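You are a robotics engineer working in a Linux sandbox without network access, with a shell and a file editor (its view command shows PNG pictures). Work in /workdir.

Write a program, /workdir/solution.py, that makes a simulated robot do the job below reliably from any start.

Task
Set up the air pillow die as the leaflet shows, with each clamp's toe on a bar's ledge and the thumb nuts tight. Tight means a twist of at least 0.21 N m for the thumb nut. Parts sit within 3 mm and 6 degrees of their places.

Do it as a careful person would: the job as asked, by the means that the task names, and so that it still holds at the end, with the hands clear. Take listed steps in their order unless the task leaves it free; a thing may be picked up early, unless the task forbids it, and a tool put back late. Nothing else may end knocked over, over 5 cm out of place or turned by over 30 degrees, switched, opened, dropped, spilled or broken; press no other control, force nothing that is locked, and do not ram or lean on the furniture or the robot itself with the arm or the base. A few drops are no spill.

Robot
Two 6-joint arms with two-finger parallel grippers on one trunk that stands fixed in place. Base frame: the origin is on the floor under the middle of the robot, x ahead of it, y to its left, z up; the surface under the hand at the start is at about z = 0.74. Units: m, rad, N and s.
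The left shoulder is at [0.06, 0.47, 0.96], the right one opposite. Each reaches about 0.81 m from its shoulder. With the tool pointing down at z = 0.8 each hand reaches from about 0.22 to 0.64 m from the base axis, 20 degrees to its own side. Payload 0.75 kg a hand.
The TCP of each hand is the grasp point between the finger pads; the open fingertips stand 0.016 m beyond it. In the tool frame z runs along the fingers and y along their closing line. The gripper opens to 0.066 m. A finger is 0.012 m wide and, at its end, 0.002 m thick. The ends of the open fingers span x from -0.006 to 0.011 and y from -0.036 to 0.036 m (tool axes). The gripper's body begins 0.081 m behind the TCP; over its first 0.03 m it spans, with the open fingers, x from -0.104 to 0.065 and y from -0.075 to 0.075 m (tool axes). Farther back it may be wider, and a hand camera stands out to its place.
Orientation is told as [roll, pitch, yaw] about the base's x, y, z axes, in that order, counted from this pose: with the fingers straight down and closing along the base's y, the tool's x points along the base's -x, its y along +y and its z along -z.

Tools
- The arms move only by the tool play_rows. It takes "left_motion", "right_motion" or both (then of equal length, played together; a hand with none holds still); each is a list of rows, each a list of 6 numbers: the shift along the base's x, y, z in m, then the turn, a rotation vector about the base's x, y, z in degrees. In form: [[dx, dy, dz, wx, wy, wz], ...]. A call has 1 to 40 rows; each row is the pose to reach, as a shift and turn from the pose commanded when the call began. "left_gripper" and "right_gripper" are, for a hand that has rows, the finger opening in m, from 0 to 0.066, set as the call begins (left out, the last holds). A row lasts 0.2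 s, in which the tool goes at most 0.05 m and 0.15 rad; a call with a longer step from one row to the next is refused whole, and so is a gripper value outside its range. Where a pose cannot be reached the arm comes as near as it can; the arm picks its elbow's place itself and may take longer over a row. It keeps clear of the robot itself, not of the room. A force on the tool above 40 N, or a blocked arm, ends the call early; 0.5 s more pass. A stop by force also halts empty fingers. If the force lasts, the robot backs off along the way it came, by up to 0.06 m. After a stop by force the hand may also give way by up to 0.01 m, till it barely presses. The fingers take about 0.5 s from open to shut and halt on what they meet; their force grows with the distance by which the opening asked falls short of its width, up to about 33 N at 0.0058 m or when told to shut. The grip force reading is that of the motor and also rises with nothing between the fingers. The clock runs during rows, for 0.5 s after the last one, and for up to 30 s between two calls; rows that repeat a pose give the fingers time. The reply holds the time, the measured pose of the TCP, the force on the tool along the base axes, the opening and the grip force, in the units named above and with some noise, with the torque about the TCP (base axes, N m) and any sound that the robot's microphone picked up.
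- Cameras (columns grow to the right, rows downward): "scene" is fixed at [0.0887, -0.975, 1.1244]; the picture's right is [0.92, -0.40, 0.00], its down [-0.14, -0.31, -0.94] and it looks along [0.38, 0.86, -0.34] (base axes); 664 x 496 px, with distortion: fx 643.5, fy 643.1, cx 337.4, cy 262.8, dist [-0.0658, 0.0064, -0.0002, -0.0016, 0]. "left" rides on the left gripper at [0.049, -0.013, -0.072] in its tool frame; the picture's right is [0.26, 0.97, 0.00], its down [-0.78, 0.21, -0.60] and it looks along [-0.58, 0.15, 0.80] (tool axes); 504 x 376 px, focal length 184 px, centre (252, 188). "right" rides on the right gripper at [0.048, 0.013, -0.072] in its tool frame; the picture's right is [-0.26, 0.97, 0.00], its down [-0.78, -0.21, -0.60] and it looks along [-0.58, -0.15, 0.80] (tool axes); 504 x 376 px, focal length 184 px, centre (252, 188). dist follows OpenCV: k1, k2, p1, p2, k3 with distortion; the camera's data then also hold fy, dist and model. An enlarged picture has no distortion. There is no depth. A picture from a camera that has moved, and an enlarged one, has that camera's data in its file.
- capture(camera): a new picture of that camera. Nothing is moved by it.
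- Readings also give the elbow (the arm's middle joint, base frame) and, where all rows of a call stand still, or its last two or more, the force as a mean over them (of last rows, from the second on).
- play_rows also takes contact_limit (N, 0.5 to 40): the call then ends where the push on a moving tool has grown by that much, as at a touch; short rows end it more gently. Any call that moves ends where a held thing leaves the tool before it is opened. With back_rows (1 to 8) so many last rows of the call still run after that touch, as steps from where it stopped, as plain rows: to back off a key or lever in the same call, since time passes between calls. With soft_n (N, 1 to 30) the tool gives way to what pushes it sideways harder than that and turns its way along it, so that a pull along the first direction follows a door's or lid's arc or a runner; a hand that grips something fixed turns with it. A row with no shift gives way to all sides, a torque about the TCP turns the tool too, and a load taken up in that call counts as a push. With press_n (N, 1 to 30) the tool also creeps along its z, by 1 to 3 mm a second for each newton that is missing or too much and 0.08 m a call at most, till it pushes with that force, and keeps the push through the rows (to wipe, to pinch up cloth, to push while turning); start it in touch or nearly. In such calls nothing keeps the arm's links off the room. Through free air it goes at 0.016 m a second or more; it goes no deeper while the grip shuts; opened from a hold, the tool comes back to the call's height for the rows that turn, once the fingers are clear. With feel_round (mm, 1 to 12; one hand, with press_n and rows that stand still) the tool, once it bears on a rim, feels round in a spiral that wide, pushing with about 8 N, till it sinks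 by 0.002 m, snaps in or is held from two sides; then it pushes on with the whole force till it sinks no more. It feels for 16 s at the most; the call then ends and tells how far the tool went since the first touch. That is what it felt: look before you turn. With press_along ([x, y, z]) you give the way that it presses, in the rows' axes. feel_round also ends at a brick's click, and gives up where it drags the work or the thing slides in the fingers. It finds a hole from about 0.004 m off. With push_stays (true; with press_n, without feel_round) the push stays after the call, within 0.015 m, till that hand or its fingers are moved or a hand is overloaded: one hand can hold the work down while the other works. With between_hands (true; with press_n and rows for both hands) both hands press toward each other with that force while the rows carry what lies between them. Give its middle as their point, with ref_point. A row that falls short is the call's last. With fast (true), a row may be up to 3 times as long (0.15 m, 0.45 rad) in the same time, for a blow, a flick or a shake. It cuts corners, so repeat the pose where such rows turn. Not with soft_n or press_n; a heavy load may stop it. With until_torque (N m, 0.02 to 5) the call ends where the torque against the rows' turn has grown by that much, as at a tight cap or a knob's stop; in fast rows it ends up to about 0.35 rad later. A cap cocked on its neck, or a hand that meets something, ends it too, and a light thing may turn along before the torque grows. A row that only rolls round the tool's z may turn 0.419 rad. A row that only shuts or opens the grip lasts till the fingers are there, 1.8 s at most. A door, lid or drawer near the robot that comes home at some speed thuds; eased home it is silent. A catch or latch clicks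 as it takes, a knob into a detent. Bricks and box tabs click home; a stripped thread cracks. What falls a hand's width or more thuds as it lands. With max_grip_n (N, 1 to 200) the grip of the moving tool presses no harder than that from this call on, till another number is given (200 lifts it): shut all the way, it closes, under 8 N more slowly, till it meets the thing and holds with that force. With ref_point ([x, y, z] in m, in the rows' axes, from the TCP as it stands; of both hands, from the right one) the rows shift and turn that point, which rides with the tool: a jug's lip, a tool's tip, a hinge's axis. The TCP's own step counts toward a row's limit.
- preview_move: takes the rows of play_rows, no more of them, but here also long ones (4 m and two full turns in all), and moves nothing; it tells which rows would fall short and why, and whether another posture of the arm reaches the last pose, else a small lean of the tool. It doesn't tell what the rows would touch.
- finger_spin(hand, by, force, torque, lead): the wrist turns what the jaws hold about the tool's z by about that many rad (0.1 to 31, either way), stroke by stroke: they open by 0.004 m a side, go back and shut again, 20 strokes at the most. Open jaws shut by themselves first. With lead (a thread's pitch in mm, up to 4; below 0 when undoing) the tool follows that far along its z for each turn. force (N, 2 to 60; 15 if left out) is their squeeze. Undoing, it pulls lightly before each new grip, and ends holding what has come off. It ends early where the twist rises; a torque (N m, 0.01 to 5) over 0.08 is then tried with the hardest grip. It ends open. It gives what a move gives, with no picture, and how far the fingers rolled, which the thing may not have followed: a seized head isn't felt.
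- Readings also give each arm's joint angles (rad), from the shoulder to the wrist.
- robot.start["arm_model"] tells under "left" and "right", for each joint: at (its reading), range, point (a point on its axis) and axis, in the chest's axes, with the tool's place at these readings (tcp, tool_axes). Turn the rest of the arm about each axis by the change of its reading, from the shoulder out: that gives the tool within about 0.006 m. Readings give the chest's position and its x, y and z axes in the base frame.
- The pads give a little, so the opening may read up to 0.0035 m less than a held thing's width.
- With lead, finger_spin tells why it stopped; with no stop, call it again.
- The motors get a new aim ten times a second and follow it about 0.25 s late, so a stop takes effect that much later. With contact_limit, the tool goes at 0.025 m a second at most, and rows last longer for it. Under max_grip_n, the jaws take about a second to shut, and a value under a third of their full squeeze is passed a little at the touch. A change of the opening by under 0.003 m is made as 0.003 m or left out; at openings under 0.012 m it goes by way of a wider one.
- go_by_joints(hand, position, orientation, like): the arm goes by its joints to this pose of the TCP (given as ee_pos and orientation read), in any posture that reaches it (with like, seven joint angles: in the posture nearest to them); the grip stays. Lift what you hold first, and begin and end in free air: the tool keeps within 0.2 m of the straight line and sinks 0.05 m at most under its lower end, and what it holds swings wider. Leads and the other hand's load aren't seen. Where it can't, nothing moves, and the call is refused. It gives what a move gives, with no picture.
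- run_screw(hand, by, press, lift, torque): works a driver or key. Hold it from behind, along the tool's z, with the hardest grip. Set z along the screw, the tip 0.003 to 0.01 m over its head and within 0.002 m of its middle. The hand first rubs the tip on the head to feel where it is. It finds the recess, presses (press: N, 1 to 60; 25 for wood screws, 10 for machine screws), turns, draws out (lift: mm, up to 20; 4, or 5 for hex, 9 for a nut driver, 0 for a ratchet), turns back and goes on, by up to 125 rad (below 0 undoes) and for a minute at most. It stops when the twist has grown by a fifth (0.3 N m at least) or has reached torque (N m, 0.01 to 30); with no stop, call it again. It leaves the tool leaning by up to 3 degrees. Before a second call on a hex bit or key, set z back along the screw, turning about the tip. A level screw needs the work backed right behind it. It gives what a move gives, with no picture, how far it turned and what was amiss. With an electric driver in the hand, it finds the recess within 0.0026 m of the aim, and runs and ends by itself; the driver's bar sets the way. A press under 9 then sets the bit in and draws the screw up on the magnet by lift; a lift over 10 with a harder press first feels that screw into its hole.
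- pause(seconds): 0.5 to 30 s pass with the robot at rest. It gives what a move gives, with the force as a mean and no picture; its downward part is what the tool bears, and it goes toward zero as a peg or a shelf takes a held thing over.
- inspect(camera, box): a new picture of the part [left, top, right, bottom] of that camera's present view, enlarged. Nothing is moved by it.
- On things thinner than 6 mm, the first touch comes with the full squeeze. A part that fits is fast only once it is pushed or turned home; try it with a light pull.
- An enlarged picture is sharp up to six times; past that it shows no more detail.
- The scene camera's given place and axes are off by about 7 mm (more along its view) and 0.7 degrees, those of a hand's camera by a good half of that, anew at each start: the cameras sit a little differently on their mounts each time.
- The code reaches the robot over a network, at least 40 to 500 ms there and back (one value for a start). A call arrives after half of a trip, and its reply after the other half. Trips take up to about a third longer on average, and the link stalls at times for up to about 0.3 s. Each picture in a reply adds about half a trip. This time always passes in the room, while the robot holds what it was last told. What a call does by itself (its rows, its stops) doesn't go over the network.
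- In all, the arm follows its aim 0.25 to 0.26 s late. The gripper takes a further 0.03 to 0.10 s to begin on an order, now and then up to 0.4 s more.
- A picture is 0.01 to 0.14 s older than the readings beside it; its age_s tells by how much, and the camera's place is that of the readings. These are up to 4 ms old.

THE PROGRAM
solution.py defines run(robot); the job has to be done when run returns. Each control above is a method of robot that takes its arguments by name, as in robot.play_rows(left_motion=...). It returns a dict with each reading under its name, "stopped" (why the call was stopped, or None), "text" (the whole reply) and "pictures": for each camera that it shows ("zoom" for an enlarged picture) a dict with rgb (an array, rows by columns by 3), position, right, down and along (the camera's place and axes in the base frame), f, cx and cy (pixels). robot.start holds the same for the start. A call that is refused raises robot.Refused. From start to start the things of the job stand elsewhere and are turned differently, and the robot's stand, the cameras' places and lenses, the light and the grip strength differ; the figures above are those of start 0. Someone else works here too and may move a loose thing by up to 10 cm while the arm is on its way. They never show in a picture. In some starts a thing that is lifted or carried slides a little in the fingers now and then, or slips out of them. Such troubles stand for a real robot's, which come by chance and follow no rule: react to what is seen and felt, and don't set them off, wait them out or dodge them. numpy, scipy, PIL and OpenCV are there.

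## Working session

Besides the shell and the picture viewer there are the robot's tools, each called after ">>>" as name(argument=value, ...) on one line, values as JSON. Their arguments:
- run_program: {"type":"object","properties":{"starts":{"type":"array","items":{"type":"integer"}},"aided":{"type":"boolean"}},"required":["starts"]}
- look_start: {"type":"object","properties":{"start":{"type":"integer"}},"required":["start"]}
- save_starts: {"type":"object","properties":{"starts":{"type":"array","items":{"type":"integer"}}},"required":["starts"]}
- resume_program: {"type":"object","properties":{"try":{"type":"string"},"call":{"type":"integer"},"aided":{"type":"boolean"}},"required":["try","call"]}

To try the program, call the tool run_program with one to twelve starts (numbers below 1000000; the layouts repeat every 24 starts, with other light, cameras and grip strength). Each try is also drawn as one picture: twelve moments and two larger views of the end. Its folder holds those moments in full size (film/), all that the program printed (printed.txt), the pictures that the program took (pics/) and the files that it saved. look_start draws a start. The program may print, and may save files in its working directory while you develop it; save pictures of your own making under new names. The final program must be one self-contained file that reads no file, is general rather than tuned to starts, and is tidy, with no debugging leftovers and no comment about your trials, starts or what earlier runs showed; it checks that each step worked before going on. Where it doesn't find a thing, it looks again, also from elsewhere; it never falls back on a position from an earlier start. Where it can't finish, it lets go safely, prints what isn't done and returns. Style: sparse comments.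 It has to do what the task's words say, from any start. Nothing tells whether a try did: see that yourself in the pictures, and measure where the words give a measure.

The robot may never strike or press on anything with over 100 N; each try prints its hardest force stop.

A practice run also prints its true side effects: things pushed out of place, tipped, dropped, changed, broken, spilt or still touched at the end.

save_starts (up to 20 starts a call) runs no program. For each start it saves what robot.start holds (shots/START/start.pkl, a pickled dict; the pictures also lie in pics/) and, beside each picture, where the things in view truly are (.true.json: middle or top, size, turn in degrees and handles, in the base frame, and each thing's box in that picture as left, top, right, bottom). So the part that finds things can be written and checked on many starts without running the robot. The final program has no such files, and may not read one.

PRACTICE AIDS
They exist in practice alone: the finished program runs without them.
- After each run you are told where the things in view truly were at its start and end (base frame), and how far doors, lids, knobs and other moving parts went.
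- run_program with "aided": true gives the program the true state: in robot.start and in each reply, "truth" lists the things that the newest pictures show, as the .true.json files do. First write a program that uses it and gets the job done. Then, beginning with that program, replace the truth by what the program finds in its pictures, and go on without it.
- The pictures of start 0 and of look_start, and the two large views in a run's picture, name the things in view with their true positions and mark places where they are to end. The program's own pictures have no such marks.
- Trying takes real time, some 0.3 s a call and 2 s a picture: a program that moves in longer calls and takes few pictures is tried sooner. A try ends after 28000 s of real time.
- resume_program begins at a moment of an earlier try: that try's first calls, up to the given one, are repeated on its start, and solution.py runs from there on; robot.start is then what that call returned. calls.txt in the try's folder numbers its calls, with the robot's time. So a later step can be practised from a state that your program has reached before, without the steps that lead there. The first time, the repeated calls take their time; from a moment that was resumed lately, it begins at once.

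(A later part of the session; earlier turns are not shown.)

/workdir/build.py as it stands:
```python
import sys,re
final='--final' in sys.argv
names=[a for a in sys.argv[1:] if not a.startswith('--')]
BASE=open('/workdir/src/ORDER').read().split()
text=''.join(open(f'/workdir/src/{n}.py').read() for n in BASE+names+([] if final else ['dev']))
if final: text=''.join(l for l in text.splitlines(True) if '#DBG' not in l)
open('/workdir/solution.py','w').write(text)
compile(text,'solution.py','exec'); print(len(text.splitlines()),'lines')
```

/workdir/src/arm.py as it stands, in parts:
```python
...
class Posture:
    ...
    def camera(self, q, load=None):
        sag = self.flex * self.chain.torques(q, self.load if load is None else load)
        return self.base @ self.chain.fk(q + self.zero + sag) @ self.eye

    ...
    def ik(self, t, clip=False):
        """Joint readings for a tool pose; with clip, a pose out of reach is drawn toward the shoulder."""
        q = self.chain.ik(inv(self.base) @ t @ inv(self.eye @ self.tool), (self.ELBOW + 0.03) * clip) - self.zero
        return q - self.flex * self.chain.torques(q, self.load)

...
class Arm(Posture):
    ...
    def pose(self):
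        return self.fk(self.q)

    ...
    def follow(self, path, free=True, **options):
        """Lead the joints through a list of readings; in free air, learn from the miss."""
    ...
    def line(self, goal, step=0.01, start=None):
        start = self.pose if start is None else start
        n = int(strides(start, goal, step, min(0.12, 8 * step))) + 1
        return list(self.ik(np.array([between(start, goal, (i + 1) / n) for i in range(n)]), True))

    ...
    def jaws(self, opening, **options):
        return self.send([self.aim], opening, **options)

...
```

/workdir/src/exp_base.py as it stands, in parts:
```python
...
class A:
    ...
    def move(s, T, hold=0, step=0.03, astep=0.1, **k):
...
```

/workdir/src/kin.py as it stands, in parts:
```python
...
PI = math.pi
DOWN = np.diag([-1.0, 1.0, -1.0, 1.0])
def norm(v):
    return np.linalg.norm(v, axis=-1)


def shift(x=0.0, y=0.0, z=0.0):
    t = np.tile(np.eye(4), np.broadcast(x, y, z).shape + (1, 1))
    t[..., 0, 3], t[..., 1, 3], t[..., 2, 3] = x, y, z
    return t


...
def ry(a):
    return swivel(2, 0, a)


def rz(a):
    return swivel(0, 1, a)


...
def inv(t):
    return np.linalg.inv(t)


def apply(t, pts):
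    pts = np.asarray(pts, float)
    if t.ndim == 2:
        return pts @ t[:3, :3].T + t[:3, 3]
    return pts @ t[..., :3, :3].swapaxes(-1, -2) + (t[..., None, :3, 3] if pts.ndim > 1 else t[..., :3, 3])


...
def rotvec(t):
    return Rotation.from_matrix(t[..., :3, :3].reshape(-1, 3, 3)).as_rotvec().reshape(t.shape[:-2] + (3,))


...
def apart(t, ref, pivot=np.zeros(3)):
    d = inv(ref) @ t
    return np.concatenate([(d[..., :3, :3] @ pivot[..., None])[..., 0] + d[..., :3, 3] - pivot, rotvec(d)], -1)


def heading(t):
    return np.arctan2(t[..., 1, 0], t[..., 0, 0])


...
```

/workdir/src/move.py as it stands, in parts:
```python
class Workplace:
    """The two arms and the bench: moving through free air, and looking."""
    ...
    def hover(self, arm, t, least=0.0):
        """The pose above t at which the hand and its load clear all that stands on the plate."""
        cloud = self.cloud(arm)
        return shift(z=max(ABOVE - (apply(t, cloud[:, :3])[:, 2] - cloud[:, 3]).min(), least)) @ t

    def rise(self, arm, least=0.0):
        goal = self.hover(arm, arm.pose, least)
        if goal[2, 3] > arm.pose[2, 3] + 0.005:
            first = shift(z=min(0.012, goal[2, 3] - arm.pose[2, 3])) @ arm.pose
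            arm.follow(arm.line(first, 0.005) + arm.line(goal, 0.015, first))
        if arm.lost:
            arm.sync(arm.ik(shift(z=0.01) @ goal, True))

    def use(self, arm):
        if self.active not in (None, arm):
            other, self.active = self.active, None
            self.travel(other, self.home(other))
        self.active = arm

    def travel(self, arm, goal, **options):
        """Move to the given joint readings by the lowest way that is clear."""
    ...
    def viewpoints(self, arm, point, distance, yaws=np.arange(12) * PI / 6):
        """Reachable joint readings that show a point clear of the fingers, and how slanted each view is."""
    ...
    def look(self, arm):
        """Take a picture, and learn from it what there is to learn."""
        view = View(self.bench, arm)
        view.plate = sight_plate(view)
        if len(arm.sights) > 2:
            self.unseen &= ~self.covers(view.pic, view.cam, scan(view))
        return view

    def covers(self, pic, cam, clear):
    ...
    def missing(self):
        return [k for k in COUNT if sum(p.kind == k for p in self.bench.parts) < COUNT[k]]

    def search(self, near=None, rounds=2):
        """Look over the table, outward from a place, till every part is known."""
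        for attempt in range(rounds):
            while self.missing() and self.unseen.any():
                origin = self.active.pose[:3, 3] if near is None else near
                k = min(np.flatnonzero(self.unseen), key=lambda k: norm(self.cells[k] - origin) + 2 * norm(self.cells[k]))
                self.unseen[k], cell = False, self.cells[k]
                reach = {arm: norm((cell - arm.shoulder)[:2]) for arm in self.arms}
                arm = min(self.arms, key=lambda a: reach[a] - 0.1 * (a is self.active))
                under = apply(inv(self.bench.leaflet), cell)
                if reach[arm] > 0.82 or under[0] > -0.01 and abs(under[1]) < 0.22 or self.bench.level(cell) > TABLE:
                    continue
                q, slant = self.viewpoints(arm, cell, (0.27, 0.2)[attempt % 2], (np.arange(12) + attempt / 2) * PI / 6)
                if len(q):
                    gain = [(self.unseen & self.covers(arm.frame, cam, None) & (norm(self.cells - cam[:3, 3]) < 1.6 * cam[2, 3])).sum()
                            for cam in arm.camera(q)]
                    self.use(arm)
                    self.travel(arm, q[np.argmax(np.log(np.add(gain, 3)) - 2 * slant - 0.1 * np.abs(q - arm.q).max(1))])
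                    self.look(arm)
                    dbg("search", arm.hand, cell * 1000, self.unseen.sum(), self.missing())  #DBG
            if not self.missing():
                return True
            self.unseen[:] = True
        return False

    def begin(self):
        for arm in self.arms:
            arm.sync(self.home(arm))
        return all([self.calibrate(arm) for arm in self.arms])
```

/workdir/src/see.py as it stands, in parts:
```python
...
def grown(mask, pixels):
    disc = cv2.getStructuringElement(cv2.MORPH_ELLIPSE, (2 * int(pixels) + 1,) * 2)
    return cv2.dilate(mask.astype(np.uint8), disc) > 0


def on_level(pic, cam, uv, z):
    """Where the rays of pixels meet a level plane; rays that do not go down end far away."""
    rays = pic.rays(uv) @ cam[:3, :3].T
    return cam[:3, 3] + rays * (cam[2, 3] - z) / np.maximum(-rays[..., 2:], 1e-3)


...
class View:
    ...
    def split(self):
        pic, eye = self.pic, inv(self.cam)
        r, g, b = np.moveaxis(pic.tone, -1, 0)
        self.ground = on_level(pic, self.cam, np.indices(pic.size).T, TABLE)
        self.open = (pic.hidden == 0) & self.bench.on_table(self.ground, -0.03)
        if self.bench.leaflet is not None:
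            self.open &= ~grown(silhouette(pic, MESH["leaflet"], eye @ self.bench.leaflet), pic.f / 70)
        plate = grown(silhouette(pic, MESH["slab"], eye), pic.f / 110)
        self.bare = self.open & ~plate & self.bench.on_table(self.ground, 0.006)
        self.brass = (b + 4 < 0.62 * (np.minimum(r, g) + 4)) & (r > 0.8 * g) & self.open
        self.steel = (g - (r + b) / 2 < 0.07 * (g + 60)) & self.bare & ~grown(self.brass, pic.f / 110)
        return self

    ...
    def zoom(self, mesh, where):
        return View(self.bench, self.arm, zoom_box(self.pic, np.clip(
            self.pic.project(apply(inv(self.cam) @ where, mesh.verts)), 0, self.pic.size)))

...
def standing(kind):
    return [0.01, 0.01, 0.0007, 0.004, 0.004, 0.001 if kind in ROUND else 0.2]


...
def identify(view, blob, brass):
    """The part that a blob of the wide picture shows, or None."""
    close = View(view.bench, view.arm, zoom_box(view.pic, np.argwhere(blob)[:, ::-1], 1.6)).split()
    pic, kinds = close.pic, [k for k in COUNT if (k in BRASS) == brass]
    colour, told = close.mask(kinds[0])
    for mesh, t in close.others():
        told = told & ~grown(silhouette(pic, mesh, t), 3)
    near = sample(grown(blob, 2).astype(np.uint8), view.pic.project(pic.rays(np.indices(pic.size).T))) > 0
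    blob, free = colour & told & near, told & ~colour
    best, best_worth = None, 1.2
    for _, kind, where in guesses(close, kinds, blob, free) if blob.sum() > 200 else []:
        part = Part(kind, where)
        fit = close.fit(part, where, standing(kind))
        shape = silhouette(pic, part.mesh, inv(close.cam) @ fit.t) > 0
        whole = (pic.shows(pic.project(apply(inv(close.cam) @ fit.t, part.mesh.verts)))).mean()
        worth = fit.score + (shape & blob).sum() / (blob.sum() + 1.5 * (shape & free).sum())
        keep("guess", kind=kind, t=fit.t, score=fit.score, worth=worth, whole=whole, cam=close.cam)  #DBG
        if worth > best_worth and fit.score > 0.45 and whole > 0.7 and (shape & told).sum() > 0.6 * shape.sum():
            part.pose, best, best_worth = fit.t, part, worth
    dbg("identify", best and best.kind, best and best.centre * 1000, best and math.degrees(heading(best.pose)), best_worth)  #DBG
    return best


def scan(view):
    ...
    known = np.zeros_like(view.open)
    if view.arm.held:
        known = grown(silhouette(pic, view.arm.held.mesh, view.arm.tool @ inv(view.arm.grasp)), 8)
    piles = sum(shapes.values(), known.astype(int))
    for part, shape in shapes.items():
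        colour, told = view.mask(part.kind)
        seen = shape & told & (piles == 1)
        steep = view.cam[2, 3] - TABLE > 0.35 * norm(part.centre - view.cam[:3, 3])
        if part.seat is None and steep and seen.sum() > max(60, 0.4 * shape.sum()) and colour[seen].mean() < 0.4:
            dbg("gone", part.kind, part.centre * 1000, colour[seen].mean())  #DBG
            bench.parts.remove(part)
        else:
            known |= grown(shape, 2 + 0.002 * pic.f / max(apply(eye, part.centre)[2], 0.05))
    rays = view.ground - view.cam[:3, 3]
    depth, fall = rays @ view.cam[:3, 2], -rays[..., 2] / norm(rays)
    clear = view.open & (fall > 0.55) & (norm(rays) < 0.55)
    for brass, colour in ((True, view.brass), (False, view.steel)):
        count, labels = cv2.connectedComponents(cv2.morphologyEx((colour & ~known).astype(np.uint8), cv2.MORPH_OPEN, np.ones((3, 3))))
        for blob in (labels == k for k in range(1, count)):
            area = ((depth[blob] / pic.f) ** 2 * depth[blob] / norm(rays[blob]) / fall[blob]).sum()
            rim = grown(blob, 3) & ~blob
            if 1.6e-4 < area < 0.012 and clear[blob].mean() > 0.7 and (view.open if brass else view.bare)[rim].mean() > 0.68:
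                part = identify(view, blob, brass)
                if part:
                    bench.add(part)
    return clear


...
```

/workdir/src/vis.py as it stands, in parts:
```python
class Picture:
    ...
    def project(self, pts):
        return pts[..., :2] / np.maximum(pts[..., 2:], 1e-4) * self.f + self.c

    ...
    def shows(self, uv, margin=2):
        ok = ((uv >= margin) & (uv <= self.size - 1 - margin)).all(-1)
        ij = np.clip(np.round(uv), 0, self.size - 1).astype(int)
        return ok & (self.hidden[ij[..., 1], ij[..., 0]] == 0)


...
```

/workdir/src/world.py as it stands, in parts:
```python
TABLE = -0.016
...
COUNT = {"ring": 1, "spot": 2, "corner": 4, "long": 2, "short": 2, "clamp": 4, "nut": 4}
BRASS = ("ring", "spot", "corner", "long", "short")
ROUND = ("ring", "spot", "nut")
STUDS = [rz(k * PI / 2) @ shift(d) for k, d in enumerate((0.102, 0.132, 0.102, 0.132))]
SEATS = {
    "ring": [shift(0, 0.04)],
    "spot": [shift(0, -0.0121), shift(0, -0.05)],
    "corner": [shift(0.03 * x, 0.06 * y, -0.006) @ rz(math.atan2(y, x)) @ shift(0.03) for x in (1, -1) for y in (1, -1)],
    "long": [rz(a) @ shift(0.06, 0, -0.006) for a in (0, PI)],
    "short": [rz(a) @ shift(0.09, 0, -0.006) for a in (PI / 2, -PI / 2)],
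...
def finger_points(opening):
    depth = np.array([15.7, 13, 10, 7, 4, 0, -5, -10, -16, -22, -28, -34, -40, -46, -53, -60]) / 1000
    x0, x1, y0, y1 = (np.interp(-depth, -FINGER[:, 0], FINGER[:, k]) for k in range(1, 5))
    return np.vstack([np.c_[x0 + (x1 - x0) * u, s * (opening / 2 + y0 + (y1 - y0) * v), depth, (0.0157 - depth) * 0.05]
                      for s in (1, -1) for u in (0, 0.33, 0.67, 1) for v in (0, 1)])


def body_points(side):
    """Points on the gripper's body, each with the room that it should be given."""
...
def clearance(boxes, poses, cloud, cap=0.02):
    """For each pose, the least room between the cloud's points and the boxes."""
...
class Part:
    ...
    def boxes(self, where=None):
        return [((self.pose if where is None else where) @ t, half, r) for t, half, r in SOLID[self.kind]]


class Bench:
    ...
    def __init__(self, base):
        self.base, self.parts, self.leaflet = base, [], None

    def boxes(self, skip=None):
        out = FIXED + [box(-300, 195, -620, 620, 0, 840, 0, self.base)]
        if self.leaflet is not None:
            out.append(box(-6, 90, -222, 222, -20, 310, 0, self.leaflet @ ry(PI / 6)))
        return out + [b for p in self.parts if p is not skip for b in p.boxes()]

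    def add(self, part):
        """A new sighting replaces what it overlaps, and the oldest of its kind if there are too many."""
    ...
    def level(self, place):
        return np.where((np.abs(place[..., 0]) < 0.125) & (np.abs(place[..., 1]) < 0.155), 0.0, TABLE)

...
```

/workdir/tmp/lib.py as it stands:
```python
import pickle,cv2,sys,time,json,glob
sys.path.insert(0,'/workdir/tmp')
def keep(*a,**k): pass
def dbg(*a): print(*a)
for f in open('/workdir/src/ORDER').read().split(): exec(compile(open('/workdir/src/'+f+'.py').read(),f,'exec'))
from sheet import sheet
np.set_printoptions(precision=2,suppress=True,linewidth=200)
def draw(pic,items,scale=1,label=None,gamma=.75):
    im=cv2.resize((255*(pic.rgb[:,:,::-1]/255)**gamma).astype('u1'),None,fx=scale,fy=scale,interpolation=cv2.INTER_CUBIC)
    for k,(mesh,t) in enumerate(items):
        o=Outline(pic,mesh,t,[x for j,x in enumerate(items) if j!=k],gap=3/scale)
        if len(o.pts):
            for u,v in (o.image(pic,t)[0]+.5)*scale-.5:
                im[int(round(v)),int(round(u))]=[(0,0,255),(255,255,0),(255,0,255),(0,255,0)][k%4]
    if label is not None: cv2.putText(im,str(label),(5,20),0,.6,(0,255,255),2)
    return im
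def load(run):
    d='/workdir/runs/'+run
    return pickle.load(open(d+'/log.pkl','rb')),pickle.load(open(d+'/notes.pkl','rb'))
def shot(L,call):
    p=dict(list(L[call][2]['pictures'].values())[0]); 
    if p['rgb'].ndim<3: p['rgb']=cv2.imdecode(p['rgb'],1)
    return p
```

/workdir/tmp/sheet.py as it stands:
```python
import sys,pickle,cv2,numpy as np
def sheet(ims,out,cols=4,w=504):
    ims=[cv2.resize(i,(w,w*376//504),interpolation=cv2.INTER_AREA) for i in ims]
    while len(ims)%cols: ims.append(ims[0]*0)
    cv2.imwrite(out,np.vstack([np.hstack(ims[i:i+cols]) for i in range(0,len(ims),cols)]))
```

View /workdir/tmp/a.png

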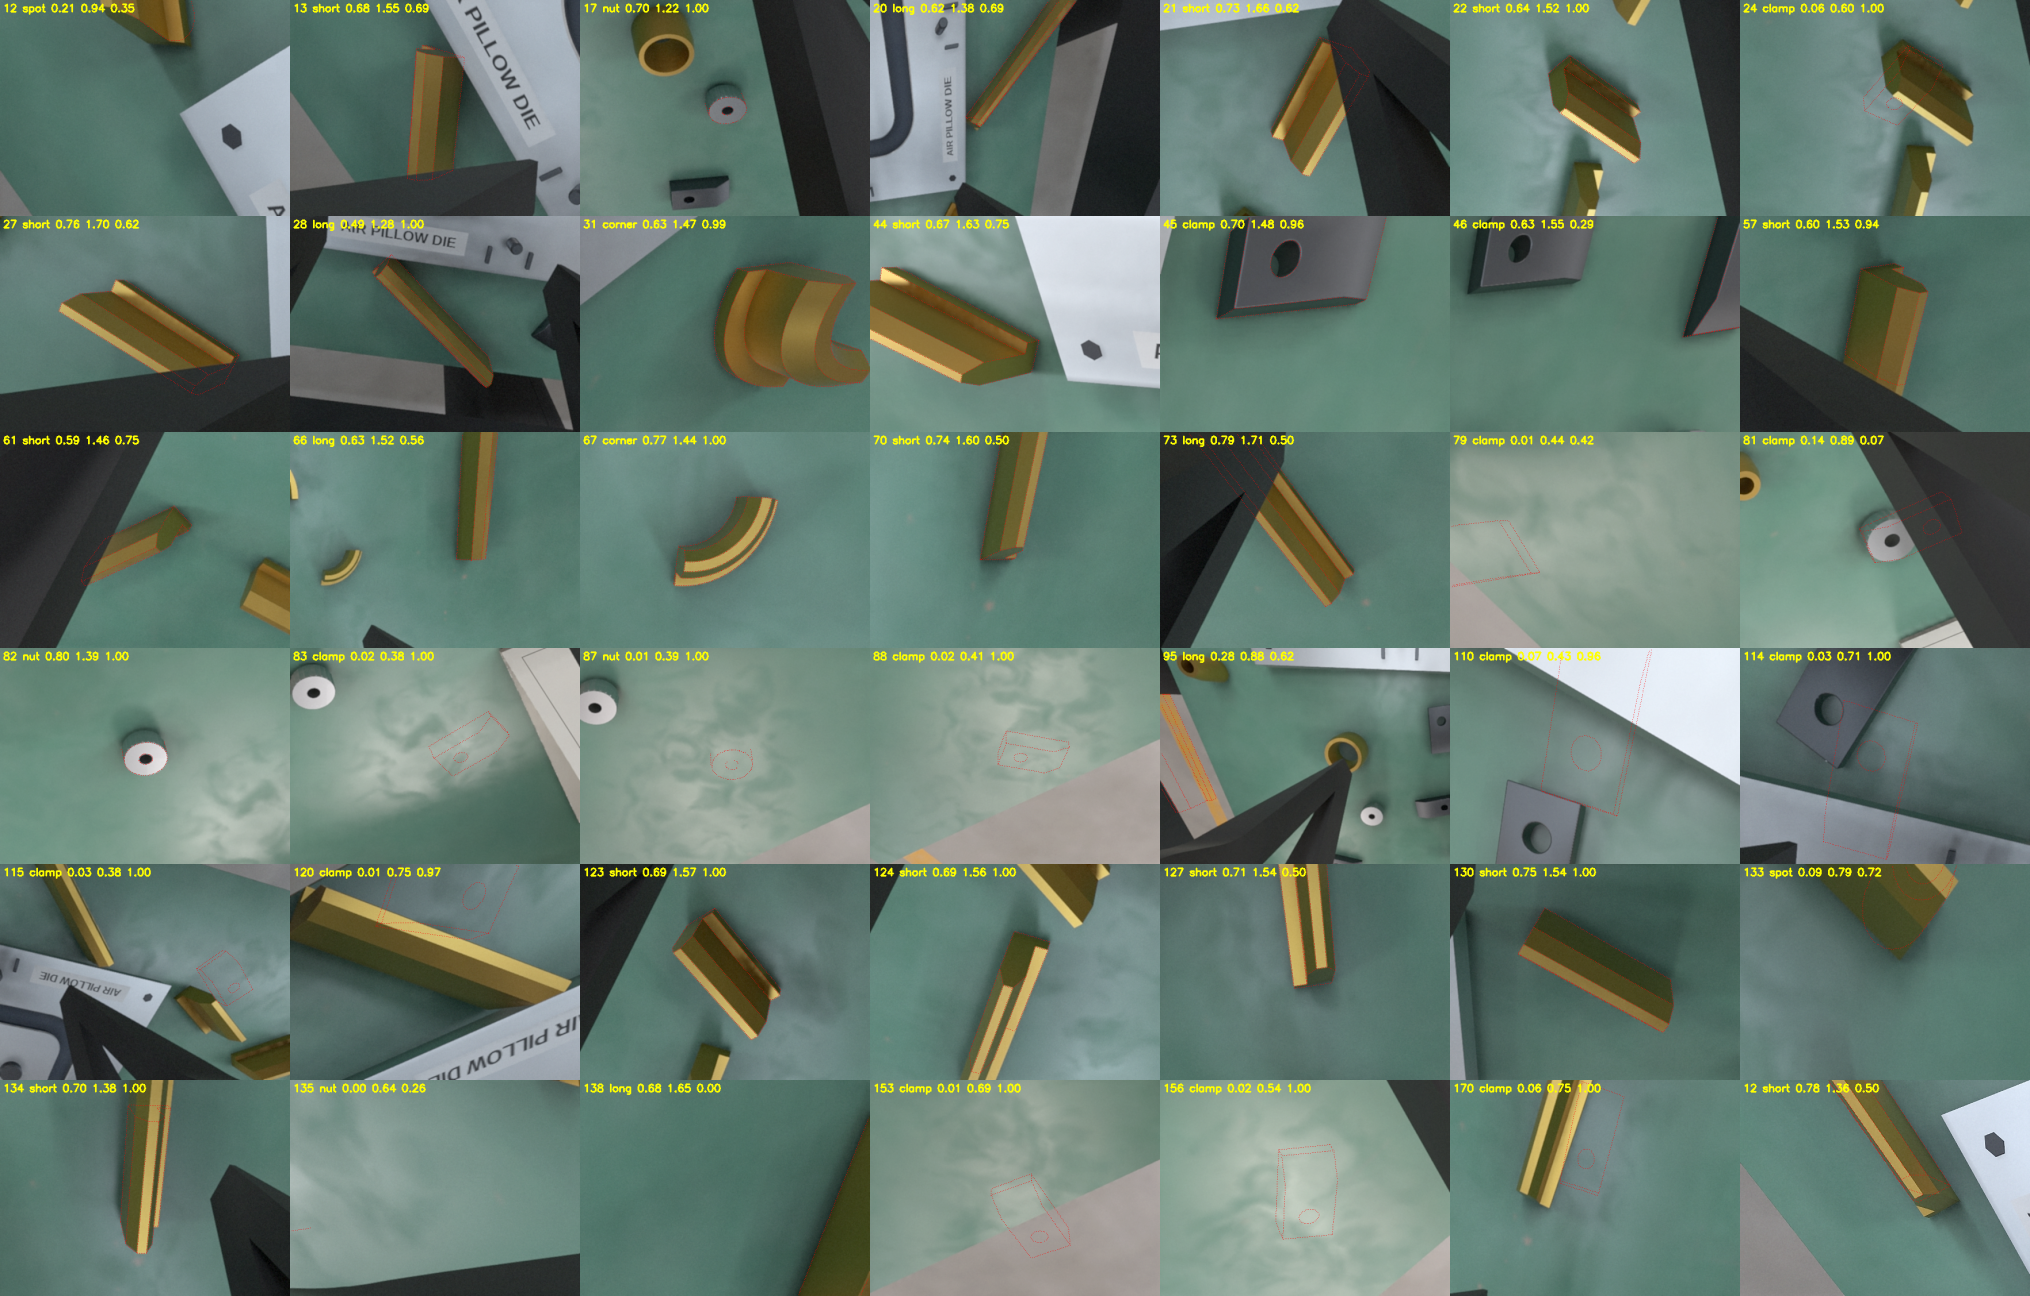

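```bash
cd /workdir; python - <<'E'
s=open('/workdir/src/see.py').read()
s=s.replace('''        self.steel = (g - (r + b) / 2 < 0.07 * (g + 60)) & self.bare & ~grown(self.brass, pic.f / 110)
''','''        green = (g - (r + b) / 2) / (g + 60)
        table, window = (self.bare & ~self.brass & (green > 0.08)).astype(np.float32), (int(pic.f / 2.5),) * 2
        dark = g * cv2.blur(table, window) < 0.58 * cv2.blur(g * table, window)
        self.steel = ((green < 0.07) | dark) & self.bare & ~grown(self.brass, pic.f / 80)
''')
s=s.replace('''        whole = (pic.shows(pic.project(apply(inv(close.cam) @ fit.t, part.mesh.verts)))).mean()
        worth = fit.score + (shape & blob).sum() / (blob.sum() + 1.5 * (shape & free).sum())
''','''        whole = pic.shows(pic.project(apply(inv(close.cam) @ fit.t, part.mesh.verts)), 5).mean()
        cover = (shape & blob).sum() / (blob.sum() + 1.5 * (shape & free).sum())
        worth = fit.score + cover
''')
s=s.replace('''        if worth > best_worth and fit.score > 0.45 and whole > 0.7 and (shape & told).sum() > 0.6 * shape.sum():
            part.pose, best, best_worth = fit.t, part, worth
''','''        if worth > best_worth and fit.score > 0.45:
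            sure = whole > (0.99 if kind in BARS else 0.8) and (shape & told).sum() > 0.6 * shape.sum()
            part.pose, best_worth = fit.t, worth
            best = part if sure and (kind != "short" or cover > 0.72) else None
''').replace("best, best_worth = None, 1.2","best, best_worth = None, 1.15")
s=s.replace("colour[seen].mean() < 0.4:","colour[seen].mean() < 0.25:")
s=s.replace('''            if 1.6e-4 < area < 0.012 and clear[blob].mean() > 0.7 and (view.open if brass else view.bare)[rim].mean() > 0.68:
                part = identify(view, blob, brass)
                if part:
                    bench.add(part)
''','''            if 1.6e-4 < area < 0.012 and clear[blob].mean() > 0.5 and (brass or np.median(edges[rim]) > 5):
                part = identify(view, blob, brass) if view.open[rim].mean() > 0.8 and blob[2:-2, 2:-2].sum() == blob.sum() else None
                if part:
                    bench.add(part)
                elif brass or view.bare[rim].mean() > 0.6:
                    bench.leads.append(on_level(pic, view.cam, np.argwhere(blob).mean(0)[::-1], TABLE + 0.01))
''')
s=s.replace('''    for brass, colour in ((True''','''    edges = cv2.morphologyEx(pic.tone, cv2.MORPH_GRADIENT, np.ones((5, 5))).max(2) / 4
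    for brass, colour in ((True''')
open('/workdir/src/see.py','w').write(s)
s=open('/workdir/src/world.py').read()
s=s.replace('''ROUND = (''','''BARS = ("long", "short")
ROUND = (''').replace("self.base, self.parts, self.leaflet = base, [], None","self.base, self.parts, self.leads, self.leaflet = base, [], [], None")
open('/workdir/src/world.py','w').write(s)
s=open('/workdir/src/move.py').read()
a=s.index("    def search("); b=s.index("    def begin(")
s=s[:a]+'''    def inspect(self, point, distance=0.27, variant=0):
        """Look at a place from where most of the unseen table shows too."""
        reach = {arm: norm((point - arm.shoulder)[:2]) for arm in self.arms}
        free = [a for a in self.arms if not a.held]
        arm = min(free, key=lambda a: reach[a] - 0.08 * (a is self.active))
        q, slant = self.viewpoints(arm, point, distance, (np.arange(12) + variant / 3) * PI / 6)
        if len(q) == 0 or reach[arm] > 0.85:
            return None
        gain = [(self.unseen & self.covers(arm.frame, cam, None) & (norm(self.cells - cam[:3, 3]) < 1.6 * cam[2, 3])).sum()
                for cam in arm.camera(q)]
        self.use(arm)
        self.travel(arm, q[np.argmax(0.5 * np.log(np.add(gain, 3)) - 2 * slant - 0.1 * np.abs(q - arm.q).max(1))], opening=0.066)
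        return self.look(arm)

    def search(self, near=None, rounds=2):
        """Look over the table, first at what was glimpsed, till every part is known."""
        bench = self.bench
        for attempt in range(rounds):
            tried = []
            while self.missing():
                origin = self.active.pose[:3, 3] if near is None else near
                bench.leads = [p for p in bench.leads if all(norm(p - t) > 0.035 for t in tried)
                               and clearance([b for part in bench.parts for b in part.boxes()], shift(*p), np.zeros((1, 4))) > 0.012]
                under = apply(inv(bench.leaflet), self.cells)
                cells = np.flatnonzero(self.unseen & (bench.level(self.cells) == TABLE)
                                       & ((under[:, 0] < -0.01) | (np.abs(under[:, 1]) > 0.22)))
                if bench.leads:
                    point = min(bench.leads, key=lambda p: norm(p - origin))
                    tried.append(point)
                elif len(cells):
                    k = min(cells, key=lambda k: norm(self.cells[k] - origin) + 2 * (near is None) * norm(self.cells[k]))
                    self.unseen[k], point = False, self.cells[k]
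                else:
                    break
                self.inspect(point, (0.27, 0.2)[attempt % 2], attempt)
                dbg("search", self.active.hand, point * 1000, len(bench.leads), self.unseen.sum(), self.missing())  #DBG
            if not self.missing():
                return True
            self.unseen[:] = True
        return False

'''+s[b:]
open('/workdir/src/move.py','w').write(s)
E
cat > src/plan.py <<'E'


WIDTH = {"ring": 0.04, "spot": 0.02, "corner": 0.012, "long": 0.012, "short": 0.012, "clamp": 0.024, "nut": 0.028}
MASS = {"ring": 0.13, "spot": 0.05, "corner": 0.15, "long": 0.38, "short": 0.19, "clamp": 0.07, "nut": 0.05}
LOWEST = {"ring": 0.009, "spot": 0.009, "corner": 0.012, "long": 0.01, "short": 0.01, "clamp": 0.002, "nut": 0.0035}
PAD = shift(0.0033, 0, 0.0132)


class Grasp:
    """A pose of the tool in a part's frame."""

    def __init__(self, kind, tilt, along=0.0, flip=0.0):
        self.kind, self.tilt, self.along = kind, tilt, along
        height = LOWEST[kind] + 0.0025 * math.cos(tilt) + 0.0049 * abs(math.sin(tilt))
        if kind in BARS:
            frame = shift(0, along, height) @ rz(PI / 2)
        elif kind == "corner":
            frame = shift(-0.03) @ rz(along / 0.03) @ shift(0.03, 0, height) @ rz(PI / 2)
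        else:
            frame = shift(along, 0, height)
        self.tool = frame @ rz(flip) @ ry(-tilt) @ DOWN @ inv(PAD)
        self.cost = 2 * tilt ** 2 - 0.3 * min(tilt, 0) + (abs(along + 0.009 * (kind == "clamp")) / 0.025) ** 2


def grasps(kind):
    tilts = np.radians([0, 10, 18, 25, 31, 36, 41, 46, 50])
    along = {"long": (0, 10, -10, 20, -20, 30, -30), "short": (0, 10, -10, 18, -18), "corner": (0, 7, -7),
             "clamp": (-9, -15, -4, 4)}.get(kind, (0,))
    return [Grasp(kind, tilt, a / 1000, flip) for tilt in np.r_[tilts, -tilts[1:]] for a in along
            for flip in ((0,) if kind in ROUND else (0, PI))]


GRASPS = {kind: grasps(kind) for kind in COUNT}


def turns(part_kind):
    return rz(np.arange(36 if part_kind in ROUND else 1) * PI / 18)


def rate(arm, boxes, tools, opening, least=0.0005):
    """The cost of having the tool at each pose: infinite out of reach or in collision."""
    q = arm.ik(tools)
    slack = np.minimum(arm.slack(q), arm.slack(arm.ik(shift(z=0.05) @ tools, True)) + 0.02)
    cost = np.full(slack.shape, np.inf)
    good = slack > 0
    if good.any():
        cloud = np.vstack([finger_points(opening), body_points(arm.side)])
        room = clearance(boxes[2:], tools[good], cloud, 0.005)
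        room = np.minimum(room, clearance(boxes[:2], tools[good], cloud + [0, 0, 0, -0.003], 0.005))
        cost[good] = np.where(room > least, 2 * (1 - room / 0.005) ** 2, np.inf) + 0.5 * np.exp(-slack[good] / 0.1)
    return cost + 0.03 * q[..., 5] ** 2 + 0.1 * q[..., 3] ** 2


class Move:
    """One carry: a part, the arm, the grasp, and the part's pose before and after."""

    def __init__(self, cost, arm, part, grasp, source, target):
        self.cost, self.arm, self.part, self.grasp, self.source, self.target = cost, arm, part, grasp, source, target


def pick_costs(bench, arm, part, chosen):
    """For each grasp its cost at the part's present place, and the best turn of a round part."""
    poses = part.pose @ turns(part.kind)
    tools = poses @ np.array([g.tool for g in chosen])[:, None]
    cost = rate(arm, bench.boxes(part), tools, WIDTH[part.kind] + 0.012)
    body = np.isfinite(cost)
    cost[body] += np.where(clearance(part.boxes(), tools[body], body_points(arm.side)) > 0, 0, np.inf)
    return cost.min(1), poses[cost.argmin(1)]


def place_costs(bench, arm, kind, targets, extra, chosen, skip=None):
    tools = targets @ np.array([g.tool for g in chosen])[:, None]
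    cost = rate(arm, bench.boxes(skip), tools, WIDTH[kind] + 0.005) + extra
    return cost.min(1), targets[cost.argmin(1)]


def seatings(kind, seat):
    """Poses in which a part may be let go at its seat, and what each costs."""
    return seat @ turns(kind), 0.0


def direct_moves(bench, arms, parts, seat):
    kind, out = parts[0].kind, []
    for arm in arms:
        cost, targets = place_costs(bench, arm, kind, *seatings(kind, seat), GRASPS[kind])
        keep_ = np.flatnonzero(np.isfinite(cost))
        chosen = [GRASPS[kind][k] for k in keep_]
        for part in parts if chosen else []:
            more, sources = pick_costs(bench, arm, part, chosen)
            total = cost[keep_] + more + [g.cost for g in chosen]
            k = total.argmin()
            if np.isfinite(total[k]):
                out.append(Move(total[k], arm, part, chosen[k], sources[k], targets[keep_[k]]))
    return sorted(out, key=lambda m: m.cost)
E
cat > src/e6.py <<'E'


def miss(arm, goal):
    now = arm.pose
    return np.r_[now[:3, 3] - goal[:3, 3], rotvec(now @ inv(goal))]


def settle(arm, goal, side=0.0007, up=0.002, tries=5):
    for k in range(tries):
        m = miss(arm, goal)
        if norm(m[:2]) < side and abs(m[2]) < up and norm(m[3:]) < 0.012:
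            break
        arm.follow(arm.line(goal, 0.004))
    dbg('  settle', k, miss(arm, goal) * 1000)


def run(robot):
    w = Workplace(robot)
    w.begin()
    dbg('found', w.search(), w.arms[1].reply['time_s'])
    bench = w.bench
    keep('parts', parts=[(p.kind, p.pose) for p in w.bench.parts], base=[a.base for a in w.arms])
    for kind in COUNT:
        for seat in SEATS[kind]:
            if kind == 'nut': return
            loose = [p for p in bench.parts if p.kind == kind and p.seat is None]
            moves = direct_moves(bench, w.arms, loose, seat) if loose else []
            if not moves:
                dbg('NO MOVE', kind, seat[:3, 3]); continue
            m = moves[0]; arm, part, g = m.arm, m.part, m.grasp
            dbg('MOVE', kind, arm.hand, m.cost, math.degrees(g.tilt), g.along * 1000, part.centre * 1000, seat[:3, 3] * 1000)
            w.use(arm)
            w.travel(arm, arm.ik(w.hover(arm, m.source @ g.tool, .04), True), opening=.066)
            view = w.look(arm)
            if part not in bench.parts:
                w.search(part.centre); continue
            fit = view.zoom(part.mesh, m.source).fit(part, m.source, standing(kind))
            dbg('  seen', fit.score, fit.count, apart(fit.t, m.source) * 1000)
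            part.pose = fit.t
            src = shift(*fit.t[:2, 3], TABLE) @ rz(heading(fit.t))
            goal = src @ g.tool
            arm.follow(arm.line(shift(z=.008) @ goal, .01), opening=WIDTH[kind] + .014)
            settle(arm, shift(z=.008) @ goal, .0015, .003)
            arm.follow(arm.line(goal, .003))
            settle(arm, goal, .0015, .001)
            before = arm.pose
            arm.jaws(0)
            dbg('  closed', arm.opening * 1000, arm.reply[arm.hand + '_finger_force'], miss(arm, before) * 1000)
            bench.parts.remove(part); arm.held = part
            arm.grasp = inv(src) @ arm.pose
            for stage in range(3):
                if stage == 1:
                    arm.load = MASS[kind]; w.rise(arm)
                if stage == 2:
                    w.travel(arm, arm.ik(w.hover(arm, m.target @ arm.grasp), True))
                    view = w.look(arm)
                where = arm.pose @ inv(arm.grasp)
                fit = view.zoom(part.mesh, where).fit(part, where, [.002] * 3 + [.05, .05, .001 if kind in ROUND else .05], .003)
                arm.grasp = inv(fit.t) @ arm.pose
                dbg('  inhand', stage, fit.score, fit.count, apart(inv(arm.grasp), inv(g.tool)) * 1000, arm.opening * 1000)
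                keep('inhand', kind=kind, t=inv(view.cam) @ fit.t, stage=stage)
            goal = m.target @ arm.grasp
            depth = {'ring': .007, 'spot': .009, 'clamp': .016}.get(kind, .006)
            for attempt in range(4):
                top = shift(z=depth + .004) @ goal
                arm.follow(arm.line(top, .008)); settle(arm, top, .0006, .002, 6)
                arm.follow(arm.line(shift(z=-.002) @ goal, .003), False)
                e = miss(arm, goal)
                dbg('  down', e * 1000, np.array(arm.reply[arm.hand + '_force']))
                if e[2] > .001:
                    arm.follow(arm.line(shift(z=-.005) @ goal, .003), False)
                    e = miss(arm, goal)
                    dbg('  more', e * 1000, np.array(arm.reply[arm.hand + '_force']))
                if e[2] < .002: break
            arm.jaws(WIDTH[kind] + .008)
            dbg('  open', miss(arm, goal) * 1000)
            arm.held, arm.load = None, 0.0
            part.pose, part.seat = m.target, seat
            w.rise(arm); bench.parts.append(part)
            arm.jaws(.066)
            view = w.look(arm)
            fit = view.zoom(part.mesh, part.pose).fit(part, part.pose, [.002] * 3 + [.02, .02, .001 if kind in ROUND else .05], .003)
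            dbg('  placed', fit.score, fit.count, apart(fit.t, part.pose) * 1000, arm.reply['time_s'])
            keep('placed', kind=kind, t=inv(view.cam) @ fit.t)
E
echo "kin mesh models vis arm world see move plan" > src/ORDER; python build.py e6
cat > tmp/t2.py <<'E'
exec(open('/workdir/tmp/lib.py').read())
L,N=load('013_start17'); P=[n for n in N if n['tag']=='parts'][0]
class R: start=L[0][2]
w=Workplace(R); w.bench.parts=[Part(*p) for p in P['parts']]
for kind in COUNT:
    for seat in SEATS[kind]:
        loose=[p for p in w.bench.parts if p.kind==kind and p.seat is None]
        t0=time.time(); ms=direct_moves(w.bench,w.arms,loose,seat)
        if ms:
            m=ms[0]; print(kind,m.arm.hand,'%.2f'%m.cost,np.degrees(m.grasp.tilt),m.grasp.along,'%.2f'%(time.time()-t0)); m.part.pose=m.target; m.part.seat=seat
        else: print(kind,'none',seat[:3,3]); loose[0].pose=seat; loose[0].seat=seat
E
python tmp/t2.py
```

```text
1431 lines
scene 0.8191057686970196 [568.64 -38.82 756.  ] [200.17  85.6  -12.64]
ring right 1.19 31.0 0.0 0.04
spot right 0.60 25.0 0.0 0.06
spot right 0.44 18.0 0.0 0.05
corner left 1.33 36.0 0.007 0.01
corner none [ 0.05 -0.08 -0.01]
corner none [-0.05  0.08 -0.01]
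corner none [-0.05 -0.08 -0.01]
long none [ 0.06  0.   -0.01]
long none [-0.06  0.   -0.01]
short left 1.09 25.0 0.01 0.02
short none [ 0.   -0.09 -0.01]
clamp none [0.1 0.  0. ]
clamp none [0.   0.13 0.  ]
clamp right 0.27 10.0 -0.009 0.02
clamp right 0.42 -10.0 -0.009 0.01
nut none [0.1  0.   0.01]
nut none [0.   0.13 0.01]
nut right 0.21 10.0 0.0 0.06
nut right 0.98 31.0 0.0 0.03
```

>>> run_program(starts=[1,7])

```text
start 1: the program ran to its end; ended at 553 s after 345 calls; force stops 0; side effects: none; picture: runs/014_start1/film.png
truly, at the start (base frame, m): corner electrode middle [0.672, 0.356, 0.756], turned -139.0 degrees; corner electrode middle [0.534, 0.408, 0.756], turned 151.0 degrees; corner electrode middle [0.515, 0.523, 0.756], turned 56.0 degrees; corner electrode middle [0.612, 0.243, 0.756], turned -129.0 degrees; long bar electrode middle [0.365, 0.527, 0.756], turned 76.0 degrees; toe clamp middle [0.467, -0.201, 0.745], turned -77.0 degrees; short bar electrode middle [0.314, 0.308, 0.756], turned -118.0 degrees; toe clamp middle [0.464, -0.108, 0.745], turned 10.0 degrees; long bar electrode middle [0.247, 0.141, 0.756], turned 50.0 degrees; toe clamp middle [0.34, -0.306, 0.745], turned 74.0 degrees; short bar electrode middle [0.342, 0.407, 0.756], turned 130.0 degrees; toe clamp middle [0.259, 0.041, 0.745], turned -114.0 degrees; valve ring electrode middle [0.365, -0.132, 0.753], turned 55.0 degrees; spot electrode middle [0.246, -0.06, 0.753], turned 157.0 degrees; spot electrode middle [0.506, -0.281, 0.753], turned 47.0 degrees; thumb nut middle [0.628, -0.354, 0.747], turned -10.0 degrees
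truly, at the end (base frame, m): corner electrode middle [0.672, 0.356, 0.756], turned -139.0 degrees; corner electrode middle [0.369, 0.181, 0.766], turned 90.0 degrees; corner electrode middle [0.471, 0.181, 0.766], turned 0.0 degrees; corner electrode middle [0.368, 0.019, 0.766], turned 180.0 degrees; long bar electrode middle [0.483, 0.101, 0.766], turned -90.0 degrees; toe clamp middle [0.467, -0.201, 0.745], turned -77.0 degrees; short bar electrode middle [0.421, 0.193, 0.766], turned 0.0 degrees; toe clamp middle [0.464, -0.108, 0.745], turned 10.0 degrees; long bar electrode middle [0.247, 0.141, 0.756], turned 50.0 degrees; toe clamp middle [0.421, -0.021, 0.761], turned 180.0 degrees; short bar electrode middle [0.421, 0.006, 0.766], turned 180.0 degrees; toe clamp middle [0.512, 0.099, 0.761], turned -89.0 degrees; valve ring electrode middle [0.421, 0.14, 0.769], turned 15.0 degrees; spot electrode middle [0.42, 0.088, 0.769], turned -84.0 degrees; spot electrode middle [0.42, 0.05, 0.769], turned 37.0 degrees; thumb nut middle [0.628, -0.354, 0.747], turned -10.0 degrees
calls 346 real 352 cpu 15

start 7: the program ran to its end; ended at 484 s after 360 calls; force stops 0; side effects: none; picture: runs/014_start7/film.png
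truly, at the start (base frame, m): corner electrode middle [0.626, 0.256, 0.756], turned 42.0 degrees; corner electrode middle [0.53, 0.419, 0.756], turned 57.0 degrees; corner electrode middle [0.302, 0.164, 0.756], turned -141.0 degrees; corner electrode middle [0.496, 0.296, 0.756], turned -68.0 degrees; long bar electrode middle [0.3, 0.285, 0.756], turned 80.0 degrees; toe clamp middle [0.554, -0.324, 0.745], turned 73.0 degrees; short bar electrode middle [0.581, 0.179, 0.756], turned 139.0 degrees; toe clamp middle [0.647, -0.391, 0.745], turned 66.0 degrees; long bar electrode middle [0.399, 0.256, 0.756], turned 71.0 degrees; toe clamp middle [0.699, -0.522, 0.745], turned 32.0 degrees; short bar electrode middle [0.645, 0.1, 0.756], turned 39.0 degrees; toe clamp middle [0.46, -0.316, 0.745], turned -122.0 degrees; valve ring electrode middle [0.347, -0.28, 0.753], turned 60.0 degrees; spot electrode middle [0.493, -0.255, 0.753], turned 104.0 degrees; spot electrode middle [0.754, -0.462, 0.753], turned 114.0 degrees; thumb nut middle [0.674, -0.237, 0.747], turned -174.0 degrees
truly, at the end (base frame, m): corner electrode middle [0.52, 0.032, 0.766], turned 2.0 degrees; corner electrode middle [0.53, 0.419, 0.756], turned 57.0 degrees; corner electrode middle [0.421, 0.033, 0.766], turned 85.0 degrees; corner electrode middle [0.42, -0.133, 0.766], turned -176.0 degrees; long bar electrode middle [0.407, -0.051, 0.766], turned 90.0 degrees; toe clamp middle [0.379, -0.05, 0.761], turned 90.0 degrees; short bar electrode middle [0.581, 0.179, 0.756], turned 139.0 degrees; toe clamp middle [0.47, -0.171, 0.761], turned 180.0 degrees; long bar electrode middle [0.533, -0.051, 0.766], turned -90.0 degrees; toe clamp middle [0.699, -0.522, 0.745], turned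 32.0 degrees; short bar electrode middle [0.645, 0.1, 0.756], turned 39.0 degrees; toe clamp middle [0.563, -0.05, 0.761], turned -90.0 degrees; valve ring electrode middle [0.471, -0.01, 0.769], turned 4.0 degrees; spot electrode middle [0.47, -0.062, 0.769], turned 125.0 degrees; spot electrode middle [0.47, -0.1, 0.769], turned -156.0 degrees; thumb nut middle [0.674, -0.237, 0.747], turned -174.0 degrees
calls 361 real 332 cpu 16
```

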